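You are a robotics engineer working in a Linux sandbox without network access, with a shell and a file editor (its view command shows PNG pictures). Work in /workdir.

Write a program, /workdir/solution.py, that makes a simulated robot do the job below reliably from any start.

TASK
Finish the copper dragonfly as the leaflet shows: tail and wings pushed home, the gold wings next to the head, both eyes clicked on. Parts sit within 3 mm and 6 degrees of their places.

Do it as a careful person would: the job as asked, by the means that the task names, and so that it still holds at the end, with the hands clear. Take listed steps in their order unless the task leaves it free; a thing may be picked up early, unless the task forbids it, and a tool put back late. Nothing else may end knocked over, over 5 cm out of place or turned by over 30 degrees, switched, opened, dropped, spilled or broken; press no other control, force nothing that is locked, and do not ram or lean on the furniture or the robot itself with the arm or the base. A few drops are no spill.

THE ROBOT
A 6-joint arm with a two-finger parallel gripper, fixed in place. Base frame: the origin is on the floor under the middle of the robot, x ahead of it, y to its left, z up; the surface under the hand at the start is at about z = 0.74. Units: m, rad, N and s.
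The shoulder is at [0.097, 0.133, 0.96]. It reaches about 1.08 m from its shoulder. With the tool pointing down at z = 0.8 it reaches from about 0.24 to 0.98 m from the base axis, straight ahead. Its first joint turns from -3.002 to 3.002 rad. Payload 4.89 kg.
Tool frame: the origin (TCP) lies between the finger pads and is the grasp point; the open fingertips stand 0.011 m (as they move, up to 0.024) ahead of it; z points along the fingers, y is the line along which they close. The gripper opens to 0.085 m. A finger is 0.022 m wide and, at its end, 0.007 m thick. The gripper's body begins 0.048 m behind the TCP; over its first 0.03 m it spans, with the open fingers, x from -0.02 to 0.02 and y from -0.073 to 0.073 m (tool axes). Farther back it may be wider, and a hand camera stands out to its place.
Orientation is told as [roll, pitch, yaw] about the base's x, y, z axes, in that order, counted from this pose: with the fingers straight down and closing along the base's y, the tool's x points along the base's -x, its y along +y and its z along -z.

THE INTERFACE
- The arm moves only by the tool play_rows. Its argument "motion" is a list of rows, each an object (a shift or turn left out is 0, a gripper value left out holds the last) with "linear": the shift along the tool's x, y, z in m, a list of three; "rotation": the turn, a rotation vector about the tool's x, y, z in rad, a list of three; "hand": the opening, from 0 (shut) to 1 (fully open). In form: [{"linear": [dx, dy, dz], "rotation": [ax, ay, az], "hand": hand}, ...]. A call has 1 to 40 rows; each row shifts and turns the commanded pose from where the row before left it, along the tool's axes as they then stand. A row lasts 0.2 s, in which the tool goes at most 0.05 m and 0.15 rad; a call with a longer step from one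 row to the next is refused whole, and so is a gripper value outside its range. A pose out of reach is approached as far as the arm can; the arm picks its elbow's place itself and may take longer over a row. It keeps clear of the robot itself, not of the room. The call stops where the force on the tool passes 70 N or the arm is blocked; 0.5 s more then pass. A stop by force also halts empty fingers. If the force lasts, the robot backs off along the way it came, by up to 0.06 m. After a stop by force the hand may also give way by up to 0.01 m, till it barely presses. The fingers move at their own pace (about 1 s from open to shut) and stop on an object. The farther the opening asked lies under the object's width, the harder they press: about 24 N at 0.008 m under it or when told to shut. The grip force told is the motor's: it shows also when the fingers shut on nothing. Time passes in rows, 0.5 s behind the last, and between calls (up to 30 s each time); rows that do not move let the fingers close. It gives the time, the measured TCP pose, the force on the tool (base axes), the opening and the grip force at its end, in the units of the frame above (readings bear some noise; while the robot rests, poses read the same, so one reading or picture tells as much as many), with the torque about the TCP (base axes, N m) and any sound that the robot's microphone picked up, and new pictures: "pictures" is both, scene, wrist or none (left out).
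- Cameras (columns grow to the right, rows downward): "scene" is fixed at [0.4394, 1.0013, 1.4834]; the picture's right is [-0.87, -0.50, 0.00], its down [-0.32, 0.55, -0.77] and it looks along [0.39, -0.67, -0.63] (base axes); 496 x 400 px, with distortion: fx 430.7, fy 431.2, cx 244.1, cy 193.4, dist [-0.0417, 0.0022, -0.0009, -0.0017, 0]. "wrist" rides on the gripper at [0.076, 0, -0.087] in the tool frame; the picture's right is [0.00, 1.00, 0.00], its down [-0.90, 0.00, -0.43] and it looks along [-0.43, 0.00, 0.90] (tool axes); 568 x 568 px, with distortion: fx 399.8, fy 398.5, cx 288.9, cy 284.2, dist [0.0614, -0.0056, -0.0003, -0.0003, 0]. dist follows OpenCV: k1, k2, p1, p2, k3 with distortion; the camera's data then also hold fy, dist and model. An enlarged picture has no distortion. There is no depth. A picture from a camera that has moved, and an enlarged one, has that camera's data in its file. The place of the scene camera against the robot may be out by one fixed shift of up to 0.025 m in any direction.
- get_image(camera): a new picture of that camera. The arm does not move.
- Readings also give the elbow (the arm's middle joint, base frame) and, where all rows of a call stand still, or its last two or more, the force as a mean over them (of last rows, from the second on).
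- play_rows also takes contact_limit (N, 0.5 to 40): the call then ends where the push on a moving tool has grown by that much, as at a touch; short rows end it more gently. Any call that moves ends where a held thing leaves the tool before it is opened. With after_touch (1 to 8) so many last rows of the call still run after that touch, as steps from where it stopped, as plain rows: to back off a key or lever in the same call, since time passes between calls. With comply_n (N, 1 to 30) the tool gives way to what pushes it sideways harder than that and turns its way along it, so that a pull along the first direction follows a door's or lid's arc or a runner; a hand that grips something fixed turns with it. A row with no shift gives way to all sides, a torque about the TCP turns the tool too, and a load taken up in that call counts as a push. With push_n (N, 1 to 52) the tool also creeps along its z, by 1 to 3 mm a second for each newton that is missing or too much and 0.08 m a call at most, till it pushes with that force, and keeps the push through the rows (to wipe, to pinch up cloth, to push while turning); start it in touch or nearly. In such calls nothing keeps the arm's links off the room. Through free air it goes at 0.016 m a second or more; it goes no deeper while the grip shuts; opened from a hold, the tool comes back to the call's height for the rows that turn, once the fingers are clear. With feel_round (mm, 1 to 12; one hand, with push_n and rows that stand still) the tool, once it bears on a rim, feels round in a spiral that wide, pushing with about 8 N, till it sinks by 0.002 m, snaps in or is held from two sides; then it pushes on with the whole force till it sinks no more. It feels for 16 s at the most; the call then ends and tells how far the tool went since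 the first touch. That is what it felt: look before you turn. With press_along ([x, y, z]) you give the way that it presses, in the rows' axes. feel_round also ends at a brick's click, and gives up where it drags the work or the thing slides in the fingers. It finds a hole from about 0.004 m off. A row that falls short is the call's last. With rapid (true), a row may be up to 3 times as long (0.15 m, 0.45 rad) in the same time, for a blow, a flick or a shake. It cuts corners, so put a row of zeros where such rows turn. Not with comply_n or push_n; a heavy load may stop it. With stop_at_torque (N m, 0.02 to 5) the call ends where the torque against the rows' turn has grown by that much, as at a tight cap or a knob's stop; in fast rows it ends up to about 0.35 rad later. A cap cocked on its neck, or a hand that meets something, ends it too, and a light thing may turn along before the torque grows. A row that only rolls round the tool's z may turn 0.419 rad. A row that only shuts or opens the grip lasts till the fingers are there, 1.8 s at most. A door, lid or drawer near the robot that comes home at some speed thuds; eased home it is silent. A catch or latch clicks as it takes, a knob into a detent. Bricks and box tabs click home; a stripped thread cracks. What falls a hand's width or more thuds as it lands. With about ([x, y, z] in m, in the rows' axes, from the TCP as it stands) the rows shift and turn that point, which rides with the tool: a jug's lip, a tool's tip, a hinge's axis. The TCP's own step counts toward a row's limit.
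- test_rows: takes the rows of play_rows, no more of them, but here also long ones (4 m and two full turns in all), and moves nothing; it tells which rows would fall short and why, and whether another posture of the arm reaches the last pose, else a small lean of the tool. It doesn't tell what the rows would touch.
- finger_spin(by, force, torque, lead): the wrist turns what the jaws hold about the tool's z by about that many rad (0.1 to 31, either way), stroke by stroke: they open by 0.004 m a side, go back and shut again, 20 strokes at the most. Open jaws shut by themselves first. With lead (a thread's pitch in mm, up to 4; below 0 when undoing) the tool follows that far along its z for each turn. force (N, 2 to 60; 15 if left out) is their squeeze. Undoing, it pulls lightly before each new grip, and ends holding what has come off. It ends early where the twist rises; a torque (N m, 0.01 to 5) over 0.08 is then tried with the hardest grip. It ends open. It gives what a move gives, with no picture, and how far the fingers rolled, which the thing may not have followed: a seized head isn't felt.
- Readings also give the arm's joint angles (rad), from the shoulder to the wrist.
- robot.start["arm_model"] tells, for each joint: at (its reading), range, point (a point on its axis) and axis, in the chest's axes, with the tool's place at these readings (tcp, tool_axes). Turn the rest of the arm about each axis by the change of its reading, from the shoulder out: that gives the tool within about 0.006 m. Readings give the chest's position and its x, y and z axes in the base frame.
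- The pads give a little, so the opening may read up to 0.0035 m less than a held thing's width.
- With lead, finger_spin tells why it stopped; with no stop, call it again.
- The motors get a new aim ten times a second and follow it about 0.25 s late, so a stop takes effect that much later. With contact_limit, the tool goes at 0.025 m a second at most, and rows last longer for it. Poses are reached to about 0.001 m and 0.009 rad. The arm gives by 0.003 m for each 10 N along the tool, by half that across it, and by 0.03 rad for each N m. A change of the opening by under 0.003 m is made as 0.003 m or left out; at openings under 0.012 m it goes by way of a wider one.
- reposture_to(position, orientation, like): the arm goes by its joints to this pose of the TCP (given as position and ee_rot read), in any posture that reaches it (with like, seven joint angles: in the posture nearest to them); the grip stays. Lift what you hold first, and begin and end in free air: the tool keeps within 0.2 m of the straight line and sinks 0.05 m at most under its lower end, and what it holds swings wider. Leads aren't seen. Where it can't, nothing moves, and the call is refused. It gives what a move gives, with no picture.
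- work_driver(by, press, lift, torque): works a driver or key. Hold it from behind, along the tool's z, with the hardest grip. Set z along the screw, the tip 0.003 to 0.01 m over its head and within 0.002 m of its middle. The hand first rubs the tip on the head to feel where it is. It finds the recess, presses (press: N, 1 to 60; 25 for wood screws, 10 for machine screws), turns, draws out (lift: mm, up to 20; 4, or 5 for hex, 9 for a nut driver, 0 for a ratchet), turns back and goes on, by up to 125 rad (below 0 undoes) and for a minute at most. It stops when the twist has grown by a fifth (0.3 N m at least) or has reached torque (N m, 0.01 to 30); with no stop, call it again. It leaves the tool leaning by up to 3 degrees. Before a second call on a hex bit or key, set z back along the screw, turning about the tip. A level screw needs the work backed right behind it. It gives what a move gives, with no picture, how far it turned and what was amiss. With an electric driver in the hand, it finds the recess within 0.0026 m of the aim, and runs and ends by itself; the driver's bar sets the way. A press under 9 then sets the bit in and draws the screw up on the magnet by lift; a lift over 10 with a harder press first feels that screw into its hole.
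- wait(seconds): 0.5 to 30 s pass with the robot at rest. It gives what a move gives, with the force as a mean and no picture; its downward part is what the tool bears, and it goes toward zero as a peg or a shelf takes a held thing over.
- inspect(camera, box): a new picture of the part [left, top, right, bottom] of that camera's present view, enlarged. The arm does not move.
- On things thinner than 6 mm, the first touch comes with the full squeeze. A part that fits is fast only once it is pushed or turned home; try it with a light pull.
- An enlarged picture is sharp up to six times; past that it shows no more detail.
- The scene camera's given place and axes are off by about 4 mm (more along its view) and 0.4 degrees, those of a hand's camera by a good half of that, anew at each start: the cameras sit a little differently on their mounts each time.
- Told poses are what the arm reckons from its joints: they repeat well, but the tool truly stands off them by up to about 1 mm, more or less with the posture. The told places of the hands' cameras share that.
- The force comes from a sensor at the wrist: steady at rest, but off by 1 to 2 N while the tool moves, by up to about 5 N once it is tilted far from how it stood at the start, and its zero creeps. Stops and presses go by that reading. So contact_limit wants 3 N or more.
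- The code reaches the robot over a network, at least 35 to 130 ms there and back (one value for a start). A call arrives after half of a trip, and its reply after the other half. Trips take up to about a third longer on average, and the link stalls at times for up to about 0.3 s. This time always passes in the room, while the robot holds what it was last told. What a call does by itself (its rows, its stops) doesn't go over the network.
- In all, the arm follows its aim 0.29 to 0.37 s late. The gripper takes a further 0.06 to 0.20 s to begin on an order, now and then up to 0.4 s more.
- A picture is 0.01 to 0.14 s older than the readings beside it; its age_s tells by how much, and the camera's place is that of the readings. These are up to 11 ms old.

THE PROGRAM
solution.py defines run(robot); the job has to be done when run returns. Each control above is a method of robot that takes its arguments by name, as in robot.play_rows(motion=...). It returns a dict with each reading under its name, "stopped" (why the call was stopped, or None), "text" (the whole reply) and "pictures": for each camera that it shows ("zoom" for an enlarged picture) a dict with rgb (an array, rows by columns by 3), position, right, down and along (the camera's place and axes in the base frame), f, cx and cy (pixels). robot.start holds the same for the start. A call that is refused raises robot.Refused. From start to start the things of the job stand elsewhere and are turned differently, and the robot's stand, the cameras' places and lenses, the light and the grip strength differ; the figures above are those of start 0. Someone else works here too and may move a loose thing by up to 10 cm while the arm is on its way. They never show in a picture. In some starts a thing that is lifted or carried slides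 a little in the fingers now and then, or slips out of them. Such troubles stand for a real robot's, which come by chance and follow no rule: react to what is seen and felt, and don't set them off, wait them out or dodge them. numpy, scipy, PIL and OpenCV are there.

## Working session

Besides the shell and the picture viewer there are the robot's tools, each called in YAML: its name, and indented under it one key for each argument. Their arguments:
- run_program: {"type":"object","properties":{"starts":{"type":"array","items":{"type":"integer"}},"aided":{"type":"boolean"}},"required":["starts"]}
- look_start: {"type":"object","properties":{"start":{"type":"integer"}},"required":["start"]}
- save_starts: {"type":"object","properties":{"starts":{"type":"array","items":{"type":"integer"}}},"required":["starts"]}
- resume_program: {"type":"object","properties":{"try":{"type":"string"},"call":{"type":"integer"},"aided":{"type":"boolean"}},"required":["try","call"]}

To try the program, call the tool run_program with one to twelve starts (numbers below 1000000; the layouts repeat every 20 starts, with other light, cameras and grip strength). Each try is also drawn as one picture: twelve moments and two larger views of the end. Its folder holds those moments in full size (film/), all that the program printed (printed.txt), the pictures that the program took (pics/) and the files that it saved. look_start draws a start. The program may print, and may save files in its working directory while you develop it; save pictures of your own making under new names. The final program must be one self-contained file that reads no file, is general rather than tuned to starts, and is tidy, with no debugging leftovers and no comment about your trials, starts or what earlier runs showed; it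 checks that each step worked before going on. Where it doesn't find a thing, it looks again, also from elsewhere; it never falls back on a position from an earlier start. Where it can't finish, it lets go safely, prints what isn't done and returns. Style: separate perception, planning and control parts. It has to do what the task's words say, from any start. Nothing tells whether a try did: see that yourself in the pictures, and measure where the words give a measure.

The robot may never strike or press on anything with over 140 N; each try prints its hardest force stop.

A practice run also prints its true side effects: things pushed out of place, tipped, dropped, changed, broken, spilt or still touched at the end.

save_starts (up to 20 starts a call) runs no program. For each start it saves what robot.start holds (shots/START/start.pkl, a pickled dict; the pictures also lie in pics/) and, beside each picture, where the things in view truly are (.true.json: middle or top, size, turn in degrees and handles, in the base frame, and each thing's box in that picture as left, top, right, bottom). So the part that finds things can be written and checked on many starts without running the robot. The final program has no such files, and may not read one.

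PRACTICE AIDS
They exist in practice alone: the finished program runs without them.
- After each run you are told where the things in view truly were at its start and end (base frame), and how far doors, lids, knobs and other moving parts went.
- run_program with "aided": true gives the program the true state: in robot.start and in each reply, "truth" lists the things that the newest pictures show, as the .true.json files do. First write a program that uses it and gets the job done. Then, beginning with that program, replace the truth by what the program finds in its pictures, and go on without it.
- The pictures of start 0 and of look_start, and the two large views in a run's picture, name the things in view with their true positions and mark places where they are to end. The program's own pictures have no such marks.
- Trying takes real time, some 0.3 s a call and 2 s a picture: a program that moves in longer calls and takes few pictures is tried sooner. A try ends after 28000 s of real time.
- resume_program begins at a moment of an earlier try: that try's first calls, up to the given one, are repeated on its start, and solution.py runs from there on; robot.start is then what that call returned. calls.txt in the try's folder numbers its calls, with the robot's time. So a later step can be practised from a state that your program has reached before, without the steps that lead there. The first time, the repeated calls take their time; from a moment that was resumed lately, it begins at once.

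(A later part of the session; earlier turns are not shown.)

```bash
cd /workdir && cat src/10_geometry.py src/20_kit.py
```

```text
"""Assembles the copper dragonfly: tail, green wings, gold wings, head, eyes.

The file has five parts: geometry, the kit's shapes, perception, planning and control.
A pose is a 4x4 matrix; lengths are in metres, except that shapes are drawn in millimetres.
"""
import copy
import itertools
from collections import Counter
from contextlib import suppress
from dataclasses import dataclass, replace
from functools import cached_property, lru_cache

import cv2
import numpy as np
from scipy import ndimage
from scipy.spatial import ConvexHull, cKDTree
from scipy.spatial.transform import Rotation

# ======================================================================================
# Geometry
# ======================================================================================

MM = 1e-3
DEG = np.pi / 180
X, Y, Z = np.eye(3)


def unit(v):
    v = np.asarray(v, float)
    return v / np.maximum(np.linalg.norm(v, axis=-1, keepdims=True), 1e-12)


def wrap(angle):
    return (angle + np.pi) % (2 * np.pi) - np.pi


def frame(position=(0, 0, 0), axes=np.eye(3)):
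    pose = np.eye(4)
    pose[:3, :3], pose[:3, 3] = axes, position
    return pose


def turn(rotvec):
    return frame(axes=cv2.Rodrigues(np.asarray(rotvec, float))[0])


def twist(six):
    """The pose that a shift and a rotation vector stand for."""
    return frame(six[:3]) @ turn(six[3:6])


def about(point, rotation):
    """The rotation made round a point instead of the origin."""
    return frame(point) @ rotation @ frame(-point)


def inv(pose):
    return frame(-pose[:3, :3].T @ pose[:3, 3], pose[:3, :3].T)


def rigid(pose):
    """The pose rid of the rounding errors that long chains of products gather."""
    return frame(pose[:3, 3], Rotation.from_matrix(pose[:3, :3]).as_matrix())


def apply(pose, points):
    return np.asarray(points, float) @ pose[:3, :3].T + pose[:3, 3]


def distance(a, b):
    return np.linalg.norm(a[:3, 3] - b[:3, 3])


def rotvec_of(pose):
    return Rotation.from_matrix(pose[:3, :3]).as_rotvec()


def heading(v):
    return np.arctan2(v[1], v[0])


def swing(a, b):
    """The least turn that brings direction a onto direction b."""
    axis = np.cross(a, b + 1e-9)
    return turn(unit(axis) * np.arctan2(np.linalg.norm(axis), np.dot(a, b)))


class Shape:
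    """A rigid thing made of convex solids, each given by its corners in millimetres."""

    def __init__(self, solids, crease=50 * DEG):
        self.solids = [np.asarray(s, float) * MM for s in solids]
        self.corners = np.vstack(self.solids)
        self.middle = (self.corners.min(0) + self.corners.max(0)) / 2
        self.centres = np.array([solid.mean(0) for solid in self.solids])
        self.radii = np.array([np.linalg.norm(solid - solid.mean(0), axis=1).max() for solid in self.solids])
        self.planes, ends, sides = [], [], []
        first = 0
        for corners in self.solids:
            hull = ConvexHull(corners)
            self.planes.append(np.unique(hull.equations.round(7), axis=0))
            for face, slot in zip(*np.nonzero(hull.neighbors > np.arange(hull.nsimplex)[:, None])):
                pair = hull.equations[[face, hull.neighbors[face, slot]]]
                if pair[0, :3] @ pair[1, :3] < 1 - 1e-7:
                    ends.append(np.delete(hull.simplices[face], slot) + first)
                    sides.append(pair)
            first += len(corners)
        self.ends, self.sides = np.array(ends), np.array(sides)
        self.sharp = (self.sides[:, 0, :3] * self.sides[:, 1, :3]).sum(1) < np.cos(crease)

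    def hides(self, eye, points, margin=-0.08 * MM):
        """Which of the points the shape, grown by the margin, screens from the eye."""
        hidden = np.zeros(len(points), bool)
        towards = self.centres - eye
        passes_by = (towards ** 2).sum(1) - (unit(points - eye) @ towards.T) ** 2
        for planes in itertools.compress(self.planes, (passes_by < (self.radii + 2 * MM) ** 2).any(0)):
            near = points @ planes[:, :3].T + planes[:, 3] - margin
            far = planes[:, :3] @ eye + planes[:, 3] - margin
            with np.errstate(divide="ignore", invalid="ignore"):
                cut = near / (near - far)
            enter = np.where(near > 0, np.where(far > 0, 2, cut), 0).max(1)
            leave = np.where((near <= 0) & (far > 0), cut, 1).min(1)
            hidden |= enter < leave
        return hidden

    def sample_edges(self, eye, step):
        """Evenly spaced places (edge, fraction along it) on the outlines and creases."""
        front = self.sides[..., :3] @ eye + self.sides[..., 3] > 0
        edges = np.flatnonzero((front[:, 0] != front[:, 1]) | (front.all(1) & self.sharp))
        a, b = self.corners[self.ends[edges].T]
        length = np.linalg.norm(np.cross(b - a, unit(a - eye)), axis=1) + 1e-9
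        total = np.cumsum(length)
        along = np.arange(step / 2, total[-1], step)
        which = np.searchsorted(total, along)
        return edges[which], 1 - (total[which] - along) / length[which]

    def outline(self, eye, step):
        """Points on the edges that the eye sees, and their directions."""
        edges, fraction = self.sample_edges(eye, step)
        a, b = self.corners[self.ends[edges].T]
        points = a + (b - a) * fraction[:, None]
        seen = ~self.hides(eye, points)
        return points[seen], unit(b - a)[seen]


def screened(things, eye, points, margin=0.4 * MM):
    """Which of the points any of the things, pairs of a shape and a pose, hides from the eye."""
    hidden = np.zeros(len(points), bool)
    for shape, pose in things:
        hidden |= shape.hides(apply(inv(pose), eye), apply(inv(pose), points), margin)
    return hidden


def box(xs, ys, zs):
    """A box from three spans; a single number is a width centred on zero."""
    spans = [s if np.ndim(s) else (-s / 2, s / 2) for s in (xs, ys, zs)]
    return np.array(list(itertools.product(*spans)), float)


def round_box(xs, ys, zs, radius):
    corners = box(xs, ys, zs)
    core = corners - radius * np.sign(corners - corners.mean(0))
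    rays = unit([d for d in itertools.product((-1, 0, 1), repeat=3) if any(d)])
    return (core[:, None] + radius * rays).reshape(-1, 3)


def lathe(profile, axis=2, sides=24):
    """A solid of revolution about the x (0) or z (2) axis, from (height, radius) pairs."""
    angles = np.arange(sides) * 2 * np.pi / sides
    points = [(r * np.cos(a), r * np.sin(a), h) for h, r in profile for a in angles]
    return np.roll(points, (axis + 1) % 3, axis=1)


def prism(outline, zs):
    return np.array([(x, y, z) for x, y in outline for z in zs], float)


# ======================================================================================
# The kit and the hand
# ======================================================================================

TABLE_HEIGHT = 0.74
TABLE_SIZE = np.array([0.715, 1.29])
BODY_HEIGHT = 140 * MM
STONE_HEIGHT = 44 * MM
BOARD_HEIGHT = 18 * MM
RACK_HEIGHT = 34 * MM
FULL_GAP = 85 * MM
PINCH = Z * 18 * MM  # where the fingertips hold a part, in the tool's frame


def socket(x, y, z, azimuth, rise):
    """A socket's mouth on the body; its x axis points out of the hole."""
    return frame(np.array([x, y, z]) * MM) @ turn(Z * azimuth * DEG) @ turn(-Y * rise * DEG)


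# The body's frame lies on the thorax's axis over the middle of the stone, x toward the head.
TAIL_SEAT = socket(-49.2, 0, 7.55, 180, 16)
WING_MOUTHS = ([socket(-17.4, side * 30.05, 9.6, side * 105, 18) for side in (1, -1)]
               + [socket(16.3, side * 30.33, 9.6, side * 79, 18) for side in (1, -1)])
WING_SEATS = [mouth @ frame(X * 1.7 * MM) for mouth in WING_MOUTHS]  # a tab is longer than its hole
HEAD_SEAT = frame((46 * MM, 0, -7 * MM)) @ turn(Z * 90 * DEG)
EYE_SEATS = [frame((side * 13.5 * MM, 0, 23 * MM)) for side in (1, -1)]  # in the head's frame

WING_SOCKETS = [apply(mouth, box((-24, 0), 15, 10) * MM) / MM for mouth in WING_MOUTHS]
BODY = Shape(WING_SOCKETS + [
    apply(TAIL_SEAT, lathe([(-22, 7.75), (-0.5, 7.75), (0, 7.25)], 0, 36) * MM) / MM,
    np.vstack([box((42.5, 49.5), 7, (-7, 3.5)), box((43.5, 48.5), 5, (5,))]),
    round_box((23, 53), 10, (-13, -7), 0.7),
    lathe([(-28, 9), (-18, 11.4), (5, 12.5), (22, 11.5), (30, 7)], 0)])
STONE = Shape([round_box(120, 150, (-140, -96), 3)])
REED = Shape([np.vstack([box((-19, -5), (5, 19), (-96,)), box((-20, -6), (-41,), (-41,)), box((-19, -5), (61,), (-49,))]),
              np.vstack([box((-18, -4), (4, 18), (-50,)), box(14, 14, (-10,))])])
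BODY_BULK = Shape(WING_SOCKETS + [solid / MM for solid in REED.solids] + [
    apply(TAIL_SEAT, box((-22, 0), 15.5, 15.5) * MM) / MM,
    box((42.5, 49.5), 7, (-7, 5)), box((23, 53), 10, (-13, -7)),
    lathe([(-28, 10), (5, 13.5), (22, 12.5), (30, 7.5)], 0, 8), box(120, 150, (-140, -96))])

# The leaflet's frame lies in the middle of the sheet's lower edge; the sheet leans toward +x.
SHEET = Shape([np.vstack([box((0, 1), 420, (0,)), box((133, 134), 420, (265,))])])
LEAFLET_BULK = Shape([np.vstack([box((-4, 200), 430, (0,)), box((126, 175), 440, (278,))])])

# A board's frame lies on the table under its middle, with the gold wing's rack toward -y.
BOARD = Shape([box(170, 235, (0, 18))])


def board_bulk(side):
    """A board with its posts; the wings on it point toward +x (side 1) or -x (side -1)."""
    posts = [box((-52, -37), (y - 5, y + 5), (18, 29)) for y in (-82, 3)]
    posts += [box((14, 24), (y - 16, y + 16), (18, 32)) for y in (-82, 3)]
    if side > 0:
        posts += [box((x - 5, x + 5), (74, 102), (18, 35)) for x in (-42, 45)]
    else:
        posts += [box((-42, -34), (83, 91), (18, 33))]
    return Shape([solid * (side, 1, 1) for solid in posts + [box(170, 235, (0, 18))]])


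def wing_shape(length, half_widths):
    """A wing: origin at the shoulder, the tab along -x, the blade along +x."""
    stations = 25 + (length - 25) * np.array([0, .1, .2, .3, .4, .5, .6, .7, .8, .88, .95, 1])
    blade = [(x, side * w) for x, w in zip(stations, half_widths) for side in (1, -1)]
    return Shape([np.vstack([box((-18.5, 0), 9, 4), box((-20,), 7, 2)]),
                  round_box((0, 26), 12, 9, 1), prism(blade, (-0.4, 0.4))])


def veined(wing, length, spans):
    """The wing with the pairs of veins on its blade, which reach out by the spans."""
    veins = []
    for (root, span), side in itertools.product(zip(np.linspace(36, length - 27, 6), spans), (1, -1)):
        ends, across = np.array([(root + 1.5, span / 8), (root + 12, span)]), unit((span, -12)) / 2
        veins.append(prism(np.vstack([ends + across, ends - across]) * (1, side), (-0.7, 0.7)))
    return Shape([solid / MM for solid in wing.solids] + veins)


def tail_shape():
    """The tail: origin at the shoulder, the pin along -x, the beads along +x."""
    solids = [lathe([(-20.4, 2.8), (-18.5, 4), (0, 4)], 0)]
    for bead in range(8):
        x, r = 14.5 * bead, 7.8 - 0.41 * bead
        end = [(x + 12, r), (x + 14.5, 0.79 * r)] if bead < 7 else [(x + 10, r), (119.6, 1.7)]
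        solids.append(lathe([(x, 0.84 * r), (x + 3, r)] + end, 0))
    return Shape(solids)


def head_shape():
    """The head: origin under the collar, the eye pins side by side along x."""
    angles = np.arange(32) * np.pi / 16
    ring = np.c_[np.cos(angles), np.sin(angles)]
    ring = np.sign(ring) * np.abs(ring) ** 0.79
    layers = [(17.8, 8.5, 12.5), (24.1, 11.5, 16), (24.1, 11.5, 21), (22, 10.5, 23)]
    pin = lathe([(22, 2.6), (27.9, 2.6), (29, 1.9)], sides=16)
    return Shape([lathe([(0, 11), (15, 11)], sides=32),
                  np.vstack([prism(ring * (a, b), (z,)) for a, b, z in layers]),
                  pin + 13.5 * X, pin - 13.5 * X], crease=42 * DEG)


def fingertip(gap):
    """How far the fingertips stand ahead of the TCP at this opening."""
    return np.sqrt((57 * MM) ** 2 - (gap / 2 - 6 * MM) ** 2) - 32.8 * MM


def finger_shape(gap):
    half, tip = gap / 2 / MM, fingertip(gap) / MM
    finger = [box(22, (half, half + 7), (tip - 38, tip)),
              box(16, (half + 6, half + 14), (tip - 40, tip - 6)),
              np.vstack([box(30, (half, half + 20), (tip - 37,)),
                         box(40, (half, half + 36), (tip - 48,)), box(40, (5, 76), (-70,))])]
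    return Shape([solid * (1, side, 1) for solid in finger for side in (1, -1)])


@lru_cache(maxsize=64)
def hand_spheres(gap):
    """Rows of x, y, z and radius that cover the hand, with room to spare behind the fingers."""
    half, tip = gap / 2 / MM, fingertip(gap) / MM
    side = [(x, half + 3.5, tip - 3.5 - z, 3.5) for x in (-7.5, -2.5, 2.5, 7.5) for z in range(0, 36, 5)]
    side += [(0, half + 7, tip - z, 9) for z in (17, 26, 35)]
    side += [(x, y, z, 17) for x in (-8, 8)
             for y, z in np.linspace((half + 19, tip - 50), (57 + half / 8, -70), 4)]
    side += [(0, 22, -68, 26), (0, 22, -92, 30)]
    middle = [(82, 0, -101, 28), (52, 0, -113, 16)] + [(0, 0, z, 46) for z in range(-120, -290, -24)]
    return np.vstack([side, np.array(side) * (1, -1, 1, 1), middle]) * MM


LAST_RESORT = 15  # the cost of a grasp that is used only where there is no other


@dataclass(eq=False)
class Grasp:
    tool: np.ndarray  # the tool's pose in the part's frame
    width: float
    cost: float = 0.0
    lean: float = 0.0

    @property
    def squares_up(self):
        """Whether jaws that meet the part askew turn it into line with them."""
        return self.width < 25 * MM


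def grasps(point, width, overlap, spins, leans, cost=0.0, tipped=(0,)):
    """Grasps from above on a point of a part, leaning about the line along which the jaws close.

    The part may lie `tipped` over about that line. The lowest corner of the pads reaches `overlap`
    past the point. Millimetres and degrees.
    """
    found = []
    for spin, tip, lean in itertools.product(spins, np.array(tipped) * DEG, np.array(leans) * DEG):
        sine, cosine = abs(np.sin(lean)), np.cos(lean)
        from_side = np.clip(overlap * (1 - 0.62 * cosine) / max(sine, 1e-3), 3, 11)
        from_tip = (overlap - from_side * sine) / cosine
        tool = (frame(np.array(point) * MM) @ turn(Z * spin * DEG) @ turn(Y * (np.pi + tip + lean))
                @ frame((np.sign(lean) * (11 - from_side) * MM, 0, from_tip * MM - fingertip(width * MM))))
        found.append(Grasp(tool, width * MM, cost, tip + lean))
    return found


def sideways(grasp_list, heights=(0,), rolls=(90,)):
    """Grasps for a part that is rolled over about its x axis, so that the jaws close along its z, at these heights."""
    return [replace(grasp, tool=frame(Z * height * MM) @ turn(X * roll * DEG) @ grasp.tool)
            for grasp, height, roll in itertools.product(grasp_list, heights, rolls)]


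@dataclass(eq=False)
class Kind:
    name: str
    colour: str
    shape: Shape
    bulk: Shape        # a plain outer form, for keeping clear of it
    symmetries: list   # turns that leave it looking and fitting the same
    rests: list        # the ways it can lie on a level surface at z = 0, the handiest first
    grasps: list
    axis: np.ndarray   # the way it comes off its seat
    depth: float       # how far it travels from first meeting its seat until it is home
    play: tuple        # by how many degrees it can rock on its seat, about each axis
    racked: bool = False
    snaps: bool = False
    close_up: Shape = None  # the shape with details that show only from near by
    makeshifts: tuple = ()  # grasps that serve only to fetch it out of an awkward place
    berths: tuple = ()      # other ways to set it down: on its side, or so little tilted that it rights itself

    @property
    def lead(self):
        """The point that meets the seat first."""
        return -self.axis * self.depth * self.racked

    @cached_property
    def size(self):
        return np.linalg.norm(np.ptp(self.shape.corners, axis=0))

    @cached_property
    def skin(self):
        """Points spread over the edges of its bulk."""
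        points = np.vstack([np.linspace(a, b, int(np.linalg.norm(b - a) / 0.012) + 2)
                            for a, b in self.bulk.corners[self.bulk.ends]])
        return points[np.unique(np.floor(points / 0.009), axis=0, return_index=True)[1]]


def spins_about(axis, count):
    return [turn(axis * 2 * np.pi * k / count) for k in range(count)]


def resting(shape, rotvec):
    pose = turn(np.array(rotvec) * DEG)
    return frame(-Z * apply(pose, shape.corners)[:, 2].min()) @ pose


def either_way(*angles):
    return [0, *angles, *(-angle for angle in angles)]


def wing_kind(name, colour, length, half_widths, veins):
    shape, half = wing_shape(length, half_widths), max(half_widths)
    blade = [(x, side * w) for x, w in ((26, 7), (55, half), (length - 15, half), (length, 8)) for side in (1, -1)]
    bulk = Shape([box((-20, 0), 9, 4), box((0, 26), 12, 9), prism(blade, (-2, 2))])
    by_block = (grasps((13, 0, 0), 12, 10, (0,), either_way(10, 20))
                + grasps((13, 0, 0), 12, 10, (180,), either_way(10, 20), cost=0.3)
                + grasps((13, 0, 0), 12, 3, (0,), either_way(10, 20, 35), cost=0.8)
                + grasps((13, 0, 0), 12, 3, (180,), either_way(10, 20, 35), cost=1.1))
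    flat = (grasps((13, 0, 1.5), 12, 4.5, (0, 180), (50, -50, 65, -65))
            + grasps((-10, 0, 2), 9, 5.5, (0, 180), either_way(25, 50), cost=3)
            + grasps((77, 0, 0), 2 * half, 2.5, (0, 180), either_way(20, 40), cost=LAST_RESORT))
    on_edge = sideways(grasp for x, width, overlap, cost in ((13, 9, 4, 1), (length / 2, 2, -4, 3), (length - 25, 2, 0, 4))
                       for grasp in grasps((x, 0, 0), width, overlap, (0, 180), (0,), cost, either_way(25)))
    return Kind(name, colour, shape, bulk, spins_about(X, 2), [resting(shape, (0, 1, 0))], by_block, X, 20 * MM,
                (0.5, 2, 0.7), racked=True, close_up=veined(shape, length, veins), makeshifts=(*flat, *on_edge))


def tail_kind():
    shape = tail_shape()
    bulk = Shape([lathe([(-20, 4), (0, 4)], 0, 8), lathe([(0, 8), (120, 5)], 0, 8)])
    by_beads = (grasps((29, 0, 0), 14.6, 10, (0,), either_way(12, 24, 36))
                + grasps((29, 0, 0), 14.6, 10, (180,), either_way(12, 24, 36), cost=0.3)
                + grasps((29, 0, 0), 14.6, 5.5, (0, 180), either_way(18, 36), cost=0.8)
                + grasps((48, 0, 0), 13.6, 5, (0, 180), either_way(24), cost=1.1))
    anywhere = tuple(grasp for x, width, overlap in ((-10, 8, 5), (10, 15.6, 6), (50, 13, 5), (80, 11.6, 4), (105, 10, 3.5))
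                     for grasp in grasps((x, 0, 0), width, overlap, (0, 180), either_way(25, 50), abs(x - 45) / 30))
    return Kind("tail", "copper", shape, bulk, spins_about(X, 24), [resting(shape, (0, 1.6, 0))],
                by_beads, X, 20 * MM, (0.1, 1.5, 0.7), racked=True, makeshifts=anywhere)


def head_kind():
    shape = head_shape()
    plate = [(sx * x, sy * y) for x, y in ((24.3, 5), (15, 11.5)) for sx in (1, -1) for sy in (1, -1)]
    bulk = Shape([lathe([(0, 11.5), (13, 11.5)], sides=8), prism(plate, (13, 23)), box(32, 5, (23, 29))])
    by_sides = (grasps((0, 0, 18.5), 23, 12, (0,), either_way(12, 24, 36, 50, 64))
                + grasps((0, 0, 18.5), 23, 3, (0,), either_way(12, 24), cost=2)
                + grasps((0, 0, 18.5), 23, 6, (0,), either_way(20, 40), cost=0.2, tipped=(180,)))
    by_ends = (grasps((0, 0, 18.5), 49, 12, (90,), either_way(15, 30, 44, 60), cost=0.1)
               + grasps((0, 0, 18.5), 49, 9.5, (90,), either_way(15, 30, 44, 55), cost=0.3, tipped=(87, -87))
               + grasps((0, 0, 18.5), 49, 8, (90,), either_way(22, 42), cost=0.4, tipped=(145, -145, 180)))
    by_collar = (grasps((0, 0, 0), 22, 8, 90 + np.array(either_way(18, 32, 45)), (0,), cost=1, tipped=(90, -90))
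                 + grasps((0, 0, 0), 22, 10.5, (45, 90, 135), either_way(20, 35), cost=0.8, tipped=(180,)))
    by_top = (grasps((0, 0, 26), 32.2, 2.2, (90,), (0,), cost=3, tipped=either_way(10))
              + grasps((0, 0, 21), 23, 2.5, (0,), either_way(12, 24), cost=3.5))
    by_plate = sideways((grasp for x in (28.5, -28.5) for grasp in grasps((x, 0, 0), 10, 7, (0, 180), (0,), 3, either_way(15, 30))), (18,), (90,))
    return Kind("head", "copper", shape, bulk, spins_about(Z, 2),
                [resting(shape, (tilt, 0, 0)) for tilt in (0, 87, 145, 180)], by_sides + by_ends + by_collar + by_top,
                Z, 12 * MM, (0.5, 0.5, 2), makeshifts=tuple(by_plate), berths=(resting(shape, (16, 0, 0)), resting(shape, (87, 0, 0))))


def eye_kind():
    shape = Shape([lathe([(0, 8.5), (9.3, 8.5), (13.4, 7.05), (15.9, 3.6), (16.5, 0.5)], sides=32)])
    by_side = (grasps((0, 0, 6), 17, 4, (0,), either_way(12, 24))
               + grasps((0, 0, 6), 17, 4, (0,), (40, -40, 54, -54, 66, -66), cost=0.2)
               + grasps((0, 0, 12), 17, 6.5, (0,), (0,), cost=0.4, tipped=(90, -90))
               + grasps((0, 0, 12.5), 17, 3.7, (0,), (0,), cost=1, tipped=(70, -70))
               + grasps((0, 0, 5), 17, 6.5, (0,), either_way(20, 40), cost=0.4, tipped=(90, -90))
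               + grasps((0, 0, 3.5), 17, 2.5, (0,), (0,), cost=1, tipped=(118, -118)))
    upended = grasps((0, 0, 5), 17, 5, (0,), either_way(20, 40), tipped=(180,))
    by_ends = sideways(grasps((0, 0, 0), 16.5, 6.5, (0, 180), either_way(25, 50), cost=2), (8.25,))
    return Kind("eye", "blue", shape, Shape([lathe([(0, 8.8), (16.5, 8.8)], sides=12)]), spins_about(Z, 24),
                [resting(shape, (tilt, 0, 0)) for tilt in (0, 90, 109.5, 144, 180)], by_side, Z, 6 * MM, (0.5, 0.5, 0.1),
                snaps=True, makeshifts=(*upended, *by_ends), berths=(resting(shape, (30, 0, 0)),))


GREEN_WING = wing_kind("green wing", "green", 115, (6.6, 10.9, 14.5, 17.4, 19.5, 20.8, 21, 20, 17.4, 13.8, 9.2, 3),
                       (13.4, 15.8, 17, 17, 15.8, 13))
GOLD_WING = wing_kind("gold wing", "gold", 130, (4.9, 8.7, 11.7, 13.9, 15.1, 15.5, 15.1, 14, 11.9, 9.4, 6.4, 2.3),
                      (9.2, 11.3, 12.4, 12.5, 11.4, 8.8))
TAIL, HEAD, EYE = tail_kind(), head_kind(), eye_kind()


@dataclass(eq=False)
class Step:
    name: str
    kind: Kind
    seat: np.ndarray   # in the frame of the part that it goes on
    on: "Step" = None  # the step that fitted that part; None for the body


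HEAD_STEP = Step("head", HEAD, HEAD_SEAT)
STEPS = [Step("tail", TAIL, TAIL_SEAT),
         Step("left green wing", GREEN_WING, WING_SEATS[0]), Step("right green wing", GREEN_WING, WING_SEATS[1]),
         Step("left gold wing", GOLD_WING, WING_SEATS[2]), Step("right gold wing", GOLD_WING, WING_SEATS[3]),
         HEAD_STEP,
         Step("left eye", EYE, EYE_SEATS[0], HEAD_STEP), Step("right eye", EYE, EYE_SEATS[1], HEAD_STEP)]


@dataclass(eq=False)
class Part:
    kind: Kind
    pose: np.ndarray

    @property
    def middle(self):
        return apply(self.pose, self.kind.shape.middle)
```

```bash
cd /workdir && cat src/30_fit.py src/40_survey.py
```

```text
# ======================================================================================
# Perception
# ======================================================================================

ARM_ERROR = 0.15 * MM   # the weight given to the told poses when views from several places are joined
DEPTH_ERROR = 1.5 * MM  # how much nearer or farther than it is a glossy thing may look


def camera_pose(picture):
    axes = np.c_[picture["right"], picture["down"], picture["along"]]
    return frame(picture["position"], Rotation.from_matrix(axes).as_matrix())


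def disc(radius):
    return cv2.getStructuringElement(cv2.MORPH_ELLIPSE, (2 * radius + 1,) * 2)


class View:
    """A wrist picture as a pinhole camera gives it; `in_hand` lists the shapes that ride with the tool."""

    def __init__(self, picture, camera, tool, in_hand):
        self.f, self.centre = picture["f"], np.array([picture["cx"], picture["cy"]])
        self.rgb = np.ascontiguousarray(picture["rgb"], np.uint8)
        self.size = np.array(self.rgb.shape[1::-1])
        self.border = 6
        if picture.get("dist") is not None:
            ideal = np.array([[self.f, 0, self.centre[0]], [0, self.f, self.centre[1]], [0, 0, 1]])
            lens = ideal.copy()
            lens[1, 1] = picture["fy"]
            maps = cv2.initUndistortRectifyMap(lens, np.array(picture["dist"], float), None, ideal,
                                               tuple(map(int, self.size)), cv2.CV_32FC1)
            self.rgb = cv2.remap(self.rgb, *maps, cv2.INTER_LINEAR, borderMode=cv2.BORDER_REPLICATE)
            self.border = 16
        self.smooth = cv2.GaussianBlur(self.rgb.astype(np.float32), (0, 0), 0.9)
        self.camera, self.tool = camera, tool
        self.hand = [(shape, tool @ pose) for shape, pose in in_hand]

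    def pinhole(self, points):
        return points[..., :2] / np.maximum(points[..., 2:], 1e-3) * self.f + self.centre

    def project(self, points):
        return self.pinhole(apply(inv(self.camera), points))

    def rays(self, pixels):
        flat = (np.asarray(pixels, float) - self.centre) / self.f
        return np.concatenate([flat, np.ones_like(flat[..., :1])], -1) @ self.camera[:3, :3].T

    def on_level(self, pixels, height):
        """Where the pixels' rays meet a level plane."""
        rays = self.rays(pixels)
        return self.camera[:3, 3] + rays * (height - self.camera[2, 3]) / np.minimum(rays[..., 2:], -1e-3)

    def shows(self, points):
        """Which points lie in the picture and are not behind the hand."""
        pixels = self.project(points)
        inside = ((pixels > self.border) & (pixels < self.size - 1 - self.border)).all(1)
        return inside & ~screened(self.hand, self.camera[:3, 3], points, 0.7 * MM)

    def covered(self, things, margin):
        """A mask of the pixels that the things take up, grown by a margin in pixels."""
        mask = np.zeros(self.rgb.shape[:2], np.uint8)
        for shape, pose in things:
            for solid in shape.solids:
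                pixels = np.clip(self.project(apply(pose, solid)), -9000, 9000)
                cv2.fillConvexPoly(mask, cv2.convexHull(pixels.astype(np.int32)), 1)
        return cv2.dilate(mask, disc(margin)) > 0

    def pixel_size(self, point):
        return max(apply(inv(self.camera), point)[2], 0.03) / self.f

    def outline(self, shape, pose, screens=(), spacing=5):
        """The shape's visible edge points (in its own frame), their pixels and their normals."""
        eye = self.camera[:3, 3]
        step = spacing * self.pixel_size(pose[:3, 3])
        points, tangents = shape.outline(apply(inv(pose), eye), step)
        placed = apply(pose, points)
        seen = self.shows(placed) & ~screened(screens, eye, placed)
        pixels = self.project(placed[seen])
        along = unit(self.project(apply(pose, (points + 0.1 * MM * tangents)[seen])) - pixels)
        return points[seen], pixels, along[:, ::-1] * (-1, 1)

    def edges_near(self, pixels, normals, reach, keep=4):
        """Offsets along the normals of the strongest sharp edges; soft shading does not count."""
        steps = np.arange(-reach - 5, reach + 6)
        across = pixels[:, None] + steps[:, None] * normals[:, None]
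        profile = 0
        for slide in range(-2, 3):
            at = (across + slide * normals[:, None, ::-1] * (-1, 1)).astype(np.float32)
            profile = profile + cv2.remap(self.smooth, at, None, cv2.INTER_LINEAR, borderMode=cv2.BORDER_REPLICATE) / 5
        slope = (profile[:, 2:] - profile[:, :-2]) / 2
        here, around = slope[:, 3:-3], (slope[:, :-6] + slope[:, 6:]) / 2
        steep = np.linalg.norm(here, axis=2)
        sharp = np.minimum(((here - around) * here).sum(2) / (steep + 1e-6), steep)[:, 1:-1]
        before, peak, after = steep[:, :-2], steep[:, 1:-1], steep[:, 2:]
        is_edge = ((peak >= before) & (peak > after) & (sharp > 1.2) & (sharp > 0.4 * peak)
                   & (sharp > 0.15 * sharp.max(1, keepdims=True)))
        offsets = steps[5:-5] + 0.5 * (before - after) / np.minimum(before - 2 * peak + after, -1e-6)
        best = np.argsort(-sharp * is_edge, axis=1)[:, :keep]
        return np.take_along_axis(np.where(is_edge, offsets, 1e3), best, 1)


@dataclass
class Fit:
    pose: np.ndarray
    score: float  # the share of the visible outline that lies on edges in the pictures


SURE, FOUND, LIKELY = 0.75, 0.66, 0.55  # scores; a thing is found anew at a higher one than it is tracked


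def best_of(fits):
    return max(fits, key=lambda fit: fit.score)


def align(shape, views, place, unknowns, reach, screens=()):
    """Moves a shape's outline onto the edges in the views.

    place(x) gives the shape's pose as each view sees it; x is scaled to its prior's spread.
    Returns x and the share of the outline that met an edge.
    """
    x, score = np.zeros(unknowns), 0.0
    first = np.clip(reach / views[0].pixel_size(place(x)[0][:3, 3]), 4, 60)
    for span in np.r_[np.geomspace(first, 4, 6), 4].round().astype(int):
        poses = place(x)
        nudged = [place(x + 0.01 * nudge) for nudge in np.eye(unknowns)]
        slopes, offsets = [], []
        for k, view in enumerate(views):
            points, pixels, normals = view.outline(shape, poses[k], screens)
            if len(points):
                offsets.append(view.edges_near(pixels, normals, span))
                slopes.append(np.stack([((view.project(apply(n[k], points)) - pixels) * normals).sum(1)
                                        for n in nudged], 1) / 0.01)
        if sum(map(len, offsets)) < 12:
            return x, 0.0
        slopes, offsets, step = np.vstack(slopes), np.vstack(offsets), np.zeros(unknowns)
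        for limit in np.maximum(span * 0.85 ** np.arange(8), 1.5):
            misses = offsets - (slopes @ step)[:, None]
            miss = misses[np.arange(len(misses)), np.abs(misses).argmin(1)]
            weighted = slopes.T * np.clip(1 - (miss / limit) ** 2, 0, 1) ** 2 / limit ** 2
            step = np.linalg.solve(weighted @ slopes + np.eye(unknowns), weighted @ (miss + slopes @ step) - x)
        x, score = x + step, float(np.mean(np.abs(miss) < 1.3))
    return x, score


def refine(shape, pose, views, spread, reach, axes=np.eye(3), pivot=None, screens=()):
    """The pose near the given one that fits the views.

    spread: how far it may be off along and about the axes, in millimetres and degrees.
    """
    if pivot is None:
        pivot = apply(pose, shape.middle)
    centre, scale = frame(pivot, axes), np.array(spread) * np.repeat([MM, DEG], 3)
    local, sight = inv(centre) @ pose, unit(pivot - views[0].camera[:3, 3])

    def moved(x):
        return centre @ twist(x[:6] * scale) @ local

    def place(x):
        common = moved(x)
        return [frame(shift) @ common for shift in (sight * x[6] * DEPTH_ERROR, *x[7:].reshape(-1, 3) * ARM_ERROR)]

    x, score = align(shape, views, place, 4 + 3 * len(views), reach, screens)
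    return Fit(rigid(moved(x)), score)


def track(shape, pose, view, spread, screens):
    """A known thing's pose, corrected by a view if enough of the thing shows in it."""
    if len(view.outline(shape, pose, screens)[0]) < 40:
        return Fit(pose, 1.0)
    return refine(shape, pose, [view], spread, 4 * MM, screens=screens)


class EdgeMap:
    """A shrunken view's edges, sorted by direction and widened, for matching whole outlines."""

    SHRINK, BINS, PAD = 3, 12, 92

    def __init__(self, view):
        self.view = view
        small = cv2.resize(view.smooth, None, fx=1 / self.SHRINK, fy=1 / self.SHRINK, interpolation=cv2.INTER_AREA)
        small = np.log(small + 20)
        du, dv = (cv2.Sobel(small, cv2.CV_32F, *order) / 8 for order in ((1, 0), (0, 1)))
        uu, vv, uv = (du * du).sum(2), (dv * dv).sum(2), (du * dv).sum(2)
        strength, angle = (uu + vv) / (uu + vv + 0.05 ** 2), np.arctan2(2 * uv, uu - vv) / 2
        self.layers = []
        for k in range(self.BINS):
            layer = (strength * np.cos(angle - k * np.pi / self.BINS) ** 12).astype(np.float32)
            self.layers.append(np.pad(cv2.GaussianBlur(cv2.dilate(layer, np.ones((3, 3))), (0, 0), 1), self.PAD))

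    def match(self, shape, pose, reach, screens):
        """How well the outline fits when slid by up to `reach`, and that slide in pixels."""
        _, pixels, normals = self.view.outline(shape, pose, screens, spacing=10)
        if len(pixels) < 8:
            return 0.0, np.zeros(2)
        span = int(min(reach / self.view.pixel_size(pose[:3, 3]) / self.SHRINK, self.PAD - 2)) + 1
        bins = np.round(np.arctan2(normals[:, 1], normals[:, 0]) / np.pi * self.BINS).astype(int) % self.BINS
        cells = ((pixels + 0.5) / self.SHRINK).astype(int) + self.PAD - span
        votes = sum(self.layers[k][v:v + 2 * span + 1, u:u + 2 * span + 1] for k, (u, v) in zip(bins, cells))
        row, column = np.unravel_index(votes.argmax(), votes.shape)
        return votes.max() / len(pixels), (np.array([column, row]) - span) * self.SHRINK


def propose(shape, view, attitudes, spot, reach, screens=(), count=4):
    """The likeliest poses near a spot, from attitudes (a height and a turn each) slid on the level."""
    edges, found = EdgeMap(view), []
    pixel = view.project(spot)
    for attitude in attitudes:
        centre = apply(attitude, shape.middle)
        guess = frame(view.on_level(pixel, centre[2]) - centre) @ attitude
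        score, slide = edges.match(shape, guess, reach, screens)
        found.append(Fit(frame(view.on_level(pixel + slide, centre[2]) - centre) @ attitude, score))
    return sorted(found, key=lambda fit: -fit.score)[:count]


def spot_body(view, attitudes, spot, fitted_to=lambda pose: ()):
    """The body's pose near a spot, from one view."""
    return best_of(refine(BODY, guess.pose, [view], (5, 5, 5, 0.1, 0.1, 5), 5 * MM, screens=fitted_to(guess.pose))
                   for guess in propose(BODY, view, attitudes, spot, 0.04))


def calibrate(pose, views):
    """The body's pose and the error in the camera's mounting, from views from several sides."""
    attitudes = [frame(Z * rise * MM) @ pose for rise in either_way(8, 16)]
    singles = [spot_body(view, attitudes, apply(pose, BODY.middle)) for view in views]
    equations = np.vstack([np.c_[np.eye(3), -view.camera[:3, :3], (fit.pose - pose)[:3, 3]]
                           for view, fit in zip(views, singles) if fit.score > LIKELY] + [0.05 * np.eye(6, 7)])
    rough = np.linalg.lstsq(equations[:, :6], equations[:, 6], rcond=None)[0]
    body_spread = np.r_[[5 * MM] * 3, 0.1 * DEG, 0.1 * DEG, 3 * DEG]
    mount_spread = np.repeat([3 * MM, 0.3 * DEG], 3)

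    def unpack(x):
        return (frame(rough[:3]) @ pose @ twist(x[:6] * body_spread), frame(rough[3:]) @ twist(x[6:12] * mount_spread),
                x[12:].reshape(-1, 3) * ARM_ERROR)

    def place(x):
        body, error, shifts = unpack(x)
        return [v.camera @ inv(frame(shift) @ v.camera @ error) @ body for v, shift in zip(views, shifts)]

    x, score = align(BODY, views, place, 12 + 3 * len(views), 5 * MM)
    body, error, _ = unpack(x)
    return Fit(body, score), error


def colour_masks(view, table_colour):
    """Sorts the pixels by their colour as compared with the table's."""
    tone = np.log((view.smooth + 8) / (table_colour + 8)).astype(np.float32)
    red, yellow, light = tone[..., 0] - tone[..., 1], tone[..., 1] - tone[..., 2], tone.mean(2)
    grey = (np.abs(red) < 0.11) & (yellow > -0.15) & (yellow < 0.2)
    blank = cv2.morphologyEx(light, cv2.MORPH_CLOSE, disc(3))
    printed = cv2.dilate((grey & (blank - light > 0.08) & (blank > 0.4)).astype(np.uint8), disc(32)) > 0
    paper = cv2.morphologyEx((grey & (light > 0.28) & printed).astype(np.uint8), cv2.MORPH_CLOSE, disc(8)) > 0
    return {"gold": (red > 0.2) & (yellow > 0.55),
            "green": (red < -0.18) & (yellow > 0),
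            "copper": (red > 0.29) & (yellow > 0.1) & (yellow < 0.55) & (yellow < 1.3 * red),
            "blue": (yellow < -0.22) & (red < -0.15),
            "wood": (red > 0.09) & (red < 0.29) & (yellow > 0.18) & (yellow < 0.55) & (light > 0),
            "stone": grey & (light > 0.17),
            "paper": paper,
            "table": (red > -0.15) & (red < 0.08) & (yellow > -0.17) & (yellow < 0.1) & (light < 0.35)}


def lattice(xs, ys, z):
    return np.array([(x, y, z) for x in xs for y in ys]) * MM


def rim(half_x, half_y, z):
    steps = np.linspace(-0.8, 0.8, 5)
    return np.vstack([lattice((-half_x, half_x), steps * half_y, z), lattice(steps * half_x, (-half_y, half_y), z)])


class Survey:
    """Wide views of the table, and where in them the things roughly are."""

    CELL = 5 * MM
    GRID = np.stack(np.meshgrid(np.arange(0.2, 1.45, CELL), np.arange(-0.7, 1.1, CELL), [0], indexing="ij"), -1)[:, :, 0]

    # A pattern's rows: a colour, points on one level that should (or should not) show it, and a weight.
    LEAFLET = [*(("paper", lattice([z / 2], np.linspace(-200, 200, 11), z), 0.2) for z in (10, 40, 100, 170)),
               *(("paper", lattice([z / 2], (-260, -225, 225, 260), z), -0.1) for z in (10, 40, 100)),
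               ("table", lattice((-12, -30), np.linspace(-200, 200, 9), 0), 0.15),
               ("paper", lattice((-12, -30), np.linspace(-200, 200, 9), 0), -0.25),
               ("table", lattice([5], np.linspace(-200, 200, 11), 10), -0.3)]
    BOARD = [("wood", lattice((-76, -40, 0, 40, 76), (-110, -45, 45, 110), 18), 1),
             ("wood", rim(97, 130, 18), -0.7)]
    BODY = [("stone", rim(50, 65, 44), 0.5), ("stone", rim(82, 97, 44), -0.4),
            ("copper", lattice((-16, -8, 0, 8, 16), (-5, 5), 145), 0.5)]

    def __init__(self, views, table, table_colour=None):
        self.views, self.table = views, table
        if table_colour is None:
            table_colour = np.median(np.vstack([self.middle_band(view) for view in views]), axis=0)
        self.table_colour = table_colour
        self.masks = [colour_masks(view, table_colour) for view in views]
        self.open = [~view.covered(view.hand, 6) for view in views]

    @staticmethod
    def middle_band(view):
        rows = len(view.smooth)
        return view.smooth[rows // 4:rows * 4 // 7].reshape(-1, 3)

    def layer(self, colour, height):
        """A map of a level: the share of the views that show the colour at each cell; 0.5 if unseen."""
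        hits = seen = 0
        for view, masks, open_ in zip(self.views, self.masks, self.open):
            pixels = view.project(self.GRID + Z * (self.table + height)).astype(np.float32)
            hits = hits + cv2.remap((open_ & masks[colour]).astype(np.float32), pixels, None, cv2.INTER_LINEAR)
            seen = seen + cv2.remap(open_.astype(np.float32), pixels, None, cv2.INTER_LINEAR)
        return (hits + 0.01) / (seen + 0.02)

    def match(self, pattern, count, turned_by=90):
        """The places on the table, well apart, where the pattern fits best."""
        rows, columns = self.GRID.shape[:2]
        pad, yaws = 60, np.arange(-turned_by, turned_by, 2) * DEG
        votes = np.zeros((len(yaws), rows, columns), np.float32)
        for colour, points, weight in pattern:
            layer = np.pad(self.layer(colour, points[0, 2]), pad) * (weight / len(points))
            for vote, yaw in zip(votes, yaws):
                for i, j, _ in np.round(apply(turn(Z * yaw), points) / self.CELL).astype(int) + pad:
                    vote += layer[i:i + rows, j:j + columns]
        found = []
        for _ in range(count):
            k, i, j = np.unravel_index(votes.argmax(), votes.shape)
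            found.append(Fit(frame(self.GRID[i, j] + Z * self.table) @ turn(Z * yaws[k]), float(votes[k, i, j])))
            votes[:, np.linalg.norm(self.GRID - self.GRID[i, j], axis=2) < 0.16] = -1
        return found

    def fixtures(self, pattern, shape, count, turned_by=90):
        """The poses of big things that stand flat on the table, fitted to their colour's border."""
        views = [copy.copy(view) for view in self.views]
        for view, masks in zip(views, self.masks):
            view.smooth = cv2.GaussianBlur(np.dstack([masks[pattern[0][0]]] * 3) * np.float32(255), (0, 0), 1.2)
        return [refine(shape, fit.pose, views, (6, 6, 0.1, 0.01, 0.01, 3), 15 * MM).pose
                for fit in self.match(pattern, count, turned_by) if fit.score > 0.35]

    def table_middle(self):
        """The middle of the table-sized patch that shows the most of the table's colour."""
        window = tuple(int(cells) for cells in TABLE_SIZE[::-1] / self.CELL)
        votes = cv2.blur(self.layer("table", 0), window, borderType=cv2.BORDER_CONSTANT)
        return self.GRID.reshape(-1, 3)[votes.argmax(), :2]

    def leaflets(self):
        """The leaflet, which faces the robot's side of the table."""
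        return [(LEAFLET_BULK, pose) for pose in self.fixtures(self.LEAFLET, SHEET, 1, turned_by=50)]

    def boards(self, before):
        """The boards. The gold wing on one tells where its posts are; else they are as before."""
        gold, found = self.GRID[self.layer("gold", RACK_HEIGHT) > 0.55], []
        for pose in self.fixtures(self.BOARD, BOARD, 2):
            blade = apply(inv(pose), gold)[:, :2]
            blade = blade[(np.abs(blade) < BOARD.corners.max(0)[:2]).all(1)]
            if before:
                bulk, old = min(before, key=lambda board: distance(board[1], pose))
                flipped = old[:3, 0] @ pose[:3, 0] < 0
            elif len(blade) > 30:
                x, y = np.median(blade, axis=0)
                bulk, flipped = board_bulk(-1 if x * y > 0 else 1), y > 0
            else:
                bulk, flipped = BOARD, False
            found.append((bulk, pose @ turn(Z * np.pi * flipped)))
        return found

    def bodies(self):
        return [fit.pose[:3, 3] + Z * BODY_HEIGHT for fit in self.match(self.BODY, 3)]

    def spots(self, colour, height, known, hub):
        """The patches of a colour that the known things don't explain: big, bright and near the hub first."""
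        found = []
        for view, masks, open_ in zip(self.views, self.masks, self.open):
            mask = (masks[colour] & open_ & ~view.covered(known, 4)).astype(np.uint8)
            mask = cv2.morphologyEx(cv2.morphologyEx(mask, cv2.MORPH_OPEN, disc(1)), cv2.MORPH_CLOSE, disc(3))
            count, labels, stats, middles = cv2.connectedComponentsWithStats(mask)
            for label in range(1, count):
                spot, pixels = view.on_level(middles[label], self.table + height), stats[label, cv2.CC_STAT_AREA]
                if pixels >= 12 and 0.3 < np.hypot(*spot[:2]) < 1.2:
                    light = np.log((view.smooth[labels == label] + 8) / (self.table_colour + 8)).mean()
                    width = np.sqrt(pixels) * view.pixel_size(spot)
                    found.append((np.linalg.norm(spot - hub) / 0.4 - 4 * min(light + 0.2, 0) - np.log(width), spot))
        return [spot for _, spot in sorted(found, key=lambda patch: patch[0])]

    def cloud(self, kind, spot, known):
        """The biggest lump of points near the spot that the views show in the part's colour only."""
        steps = np.arange(-0.04 - kind.size * 0.7, 0.04 + kind.size * 0.7, 2 * MM)
        points = np.stack(np.meshgrid(spot[0] + steps, spot[1] + steps, self.table + np.arange(0, 0.2, 2 * MM)), -1)
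        hits = misses = 0
        for view, masks, open_ in zip(self.views, self.masks, self.open):
            pixels = view.project(points.reshape(-1, points.shape[2], 3)).astype(np.float32)
            free = open_ & ~view.covered(known, 3)
            colour = cv2.morphologyEx(masks[kind.colour].astype(np.uint8), cv2.MORPH_CLOSE, disc(5))
            verdict = cv2.remap(free * (colour + 1), pixels, None, cv2.INTER_NEAREST).reshape(points.shape[:3])
            hits, misses = hits + (verdict == 2), misses + (verdict == 1)
        lumps, count = ndimage.label((hits > 1) & (misses == 0), np.ones((3, 3, 3)))
        weights = np.bincount(lumps.ravel(), 4.0 ** hits.ravel())
        return points[lumps == (weights[1:].argmax() + 1 if count else -1)]

    def confirms(self, part):
        """Whether some view shows the part's colour all over the place where it is thought to be."""
        for view, masks, open_ in zip(self.views, self.masks, self.open):
            place = view.covered([(part.kind.shape, part.pose)], 0)
            if view.shows(part.middle[None])[0] and (masks[part.kind.colour] & open_)[place].mean() > 0.55:
                return True
        return False

    def clearings(self, radius):
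        """Points with bare table all round them."""
        bare = cv2.morphologyEx((self.layer("table", 0) > 0.55).astype(np.uint8), cv2.MORPH_CLOSE, disc(1))
        inner = cv2.erode(bare, disc(int(radius / self.CELL)), borderValue=0) > 0
        return self.GRID[::4, ::4][inner[::4, ::4]] + Z * self.table
```

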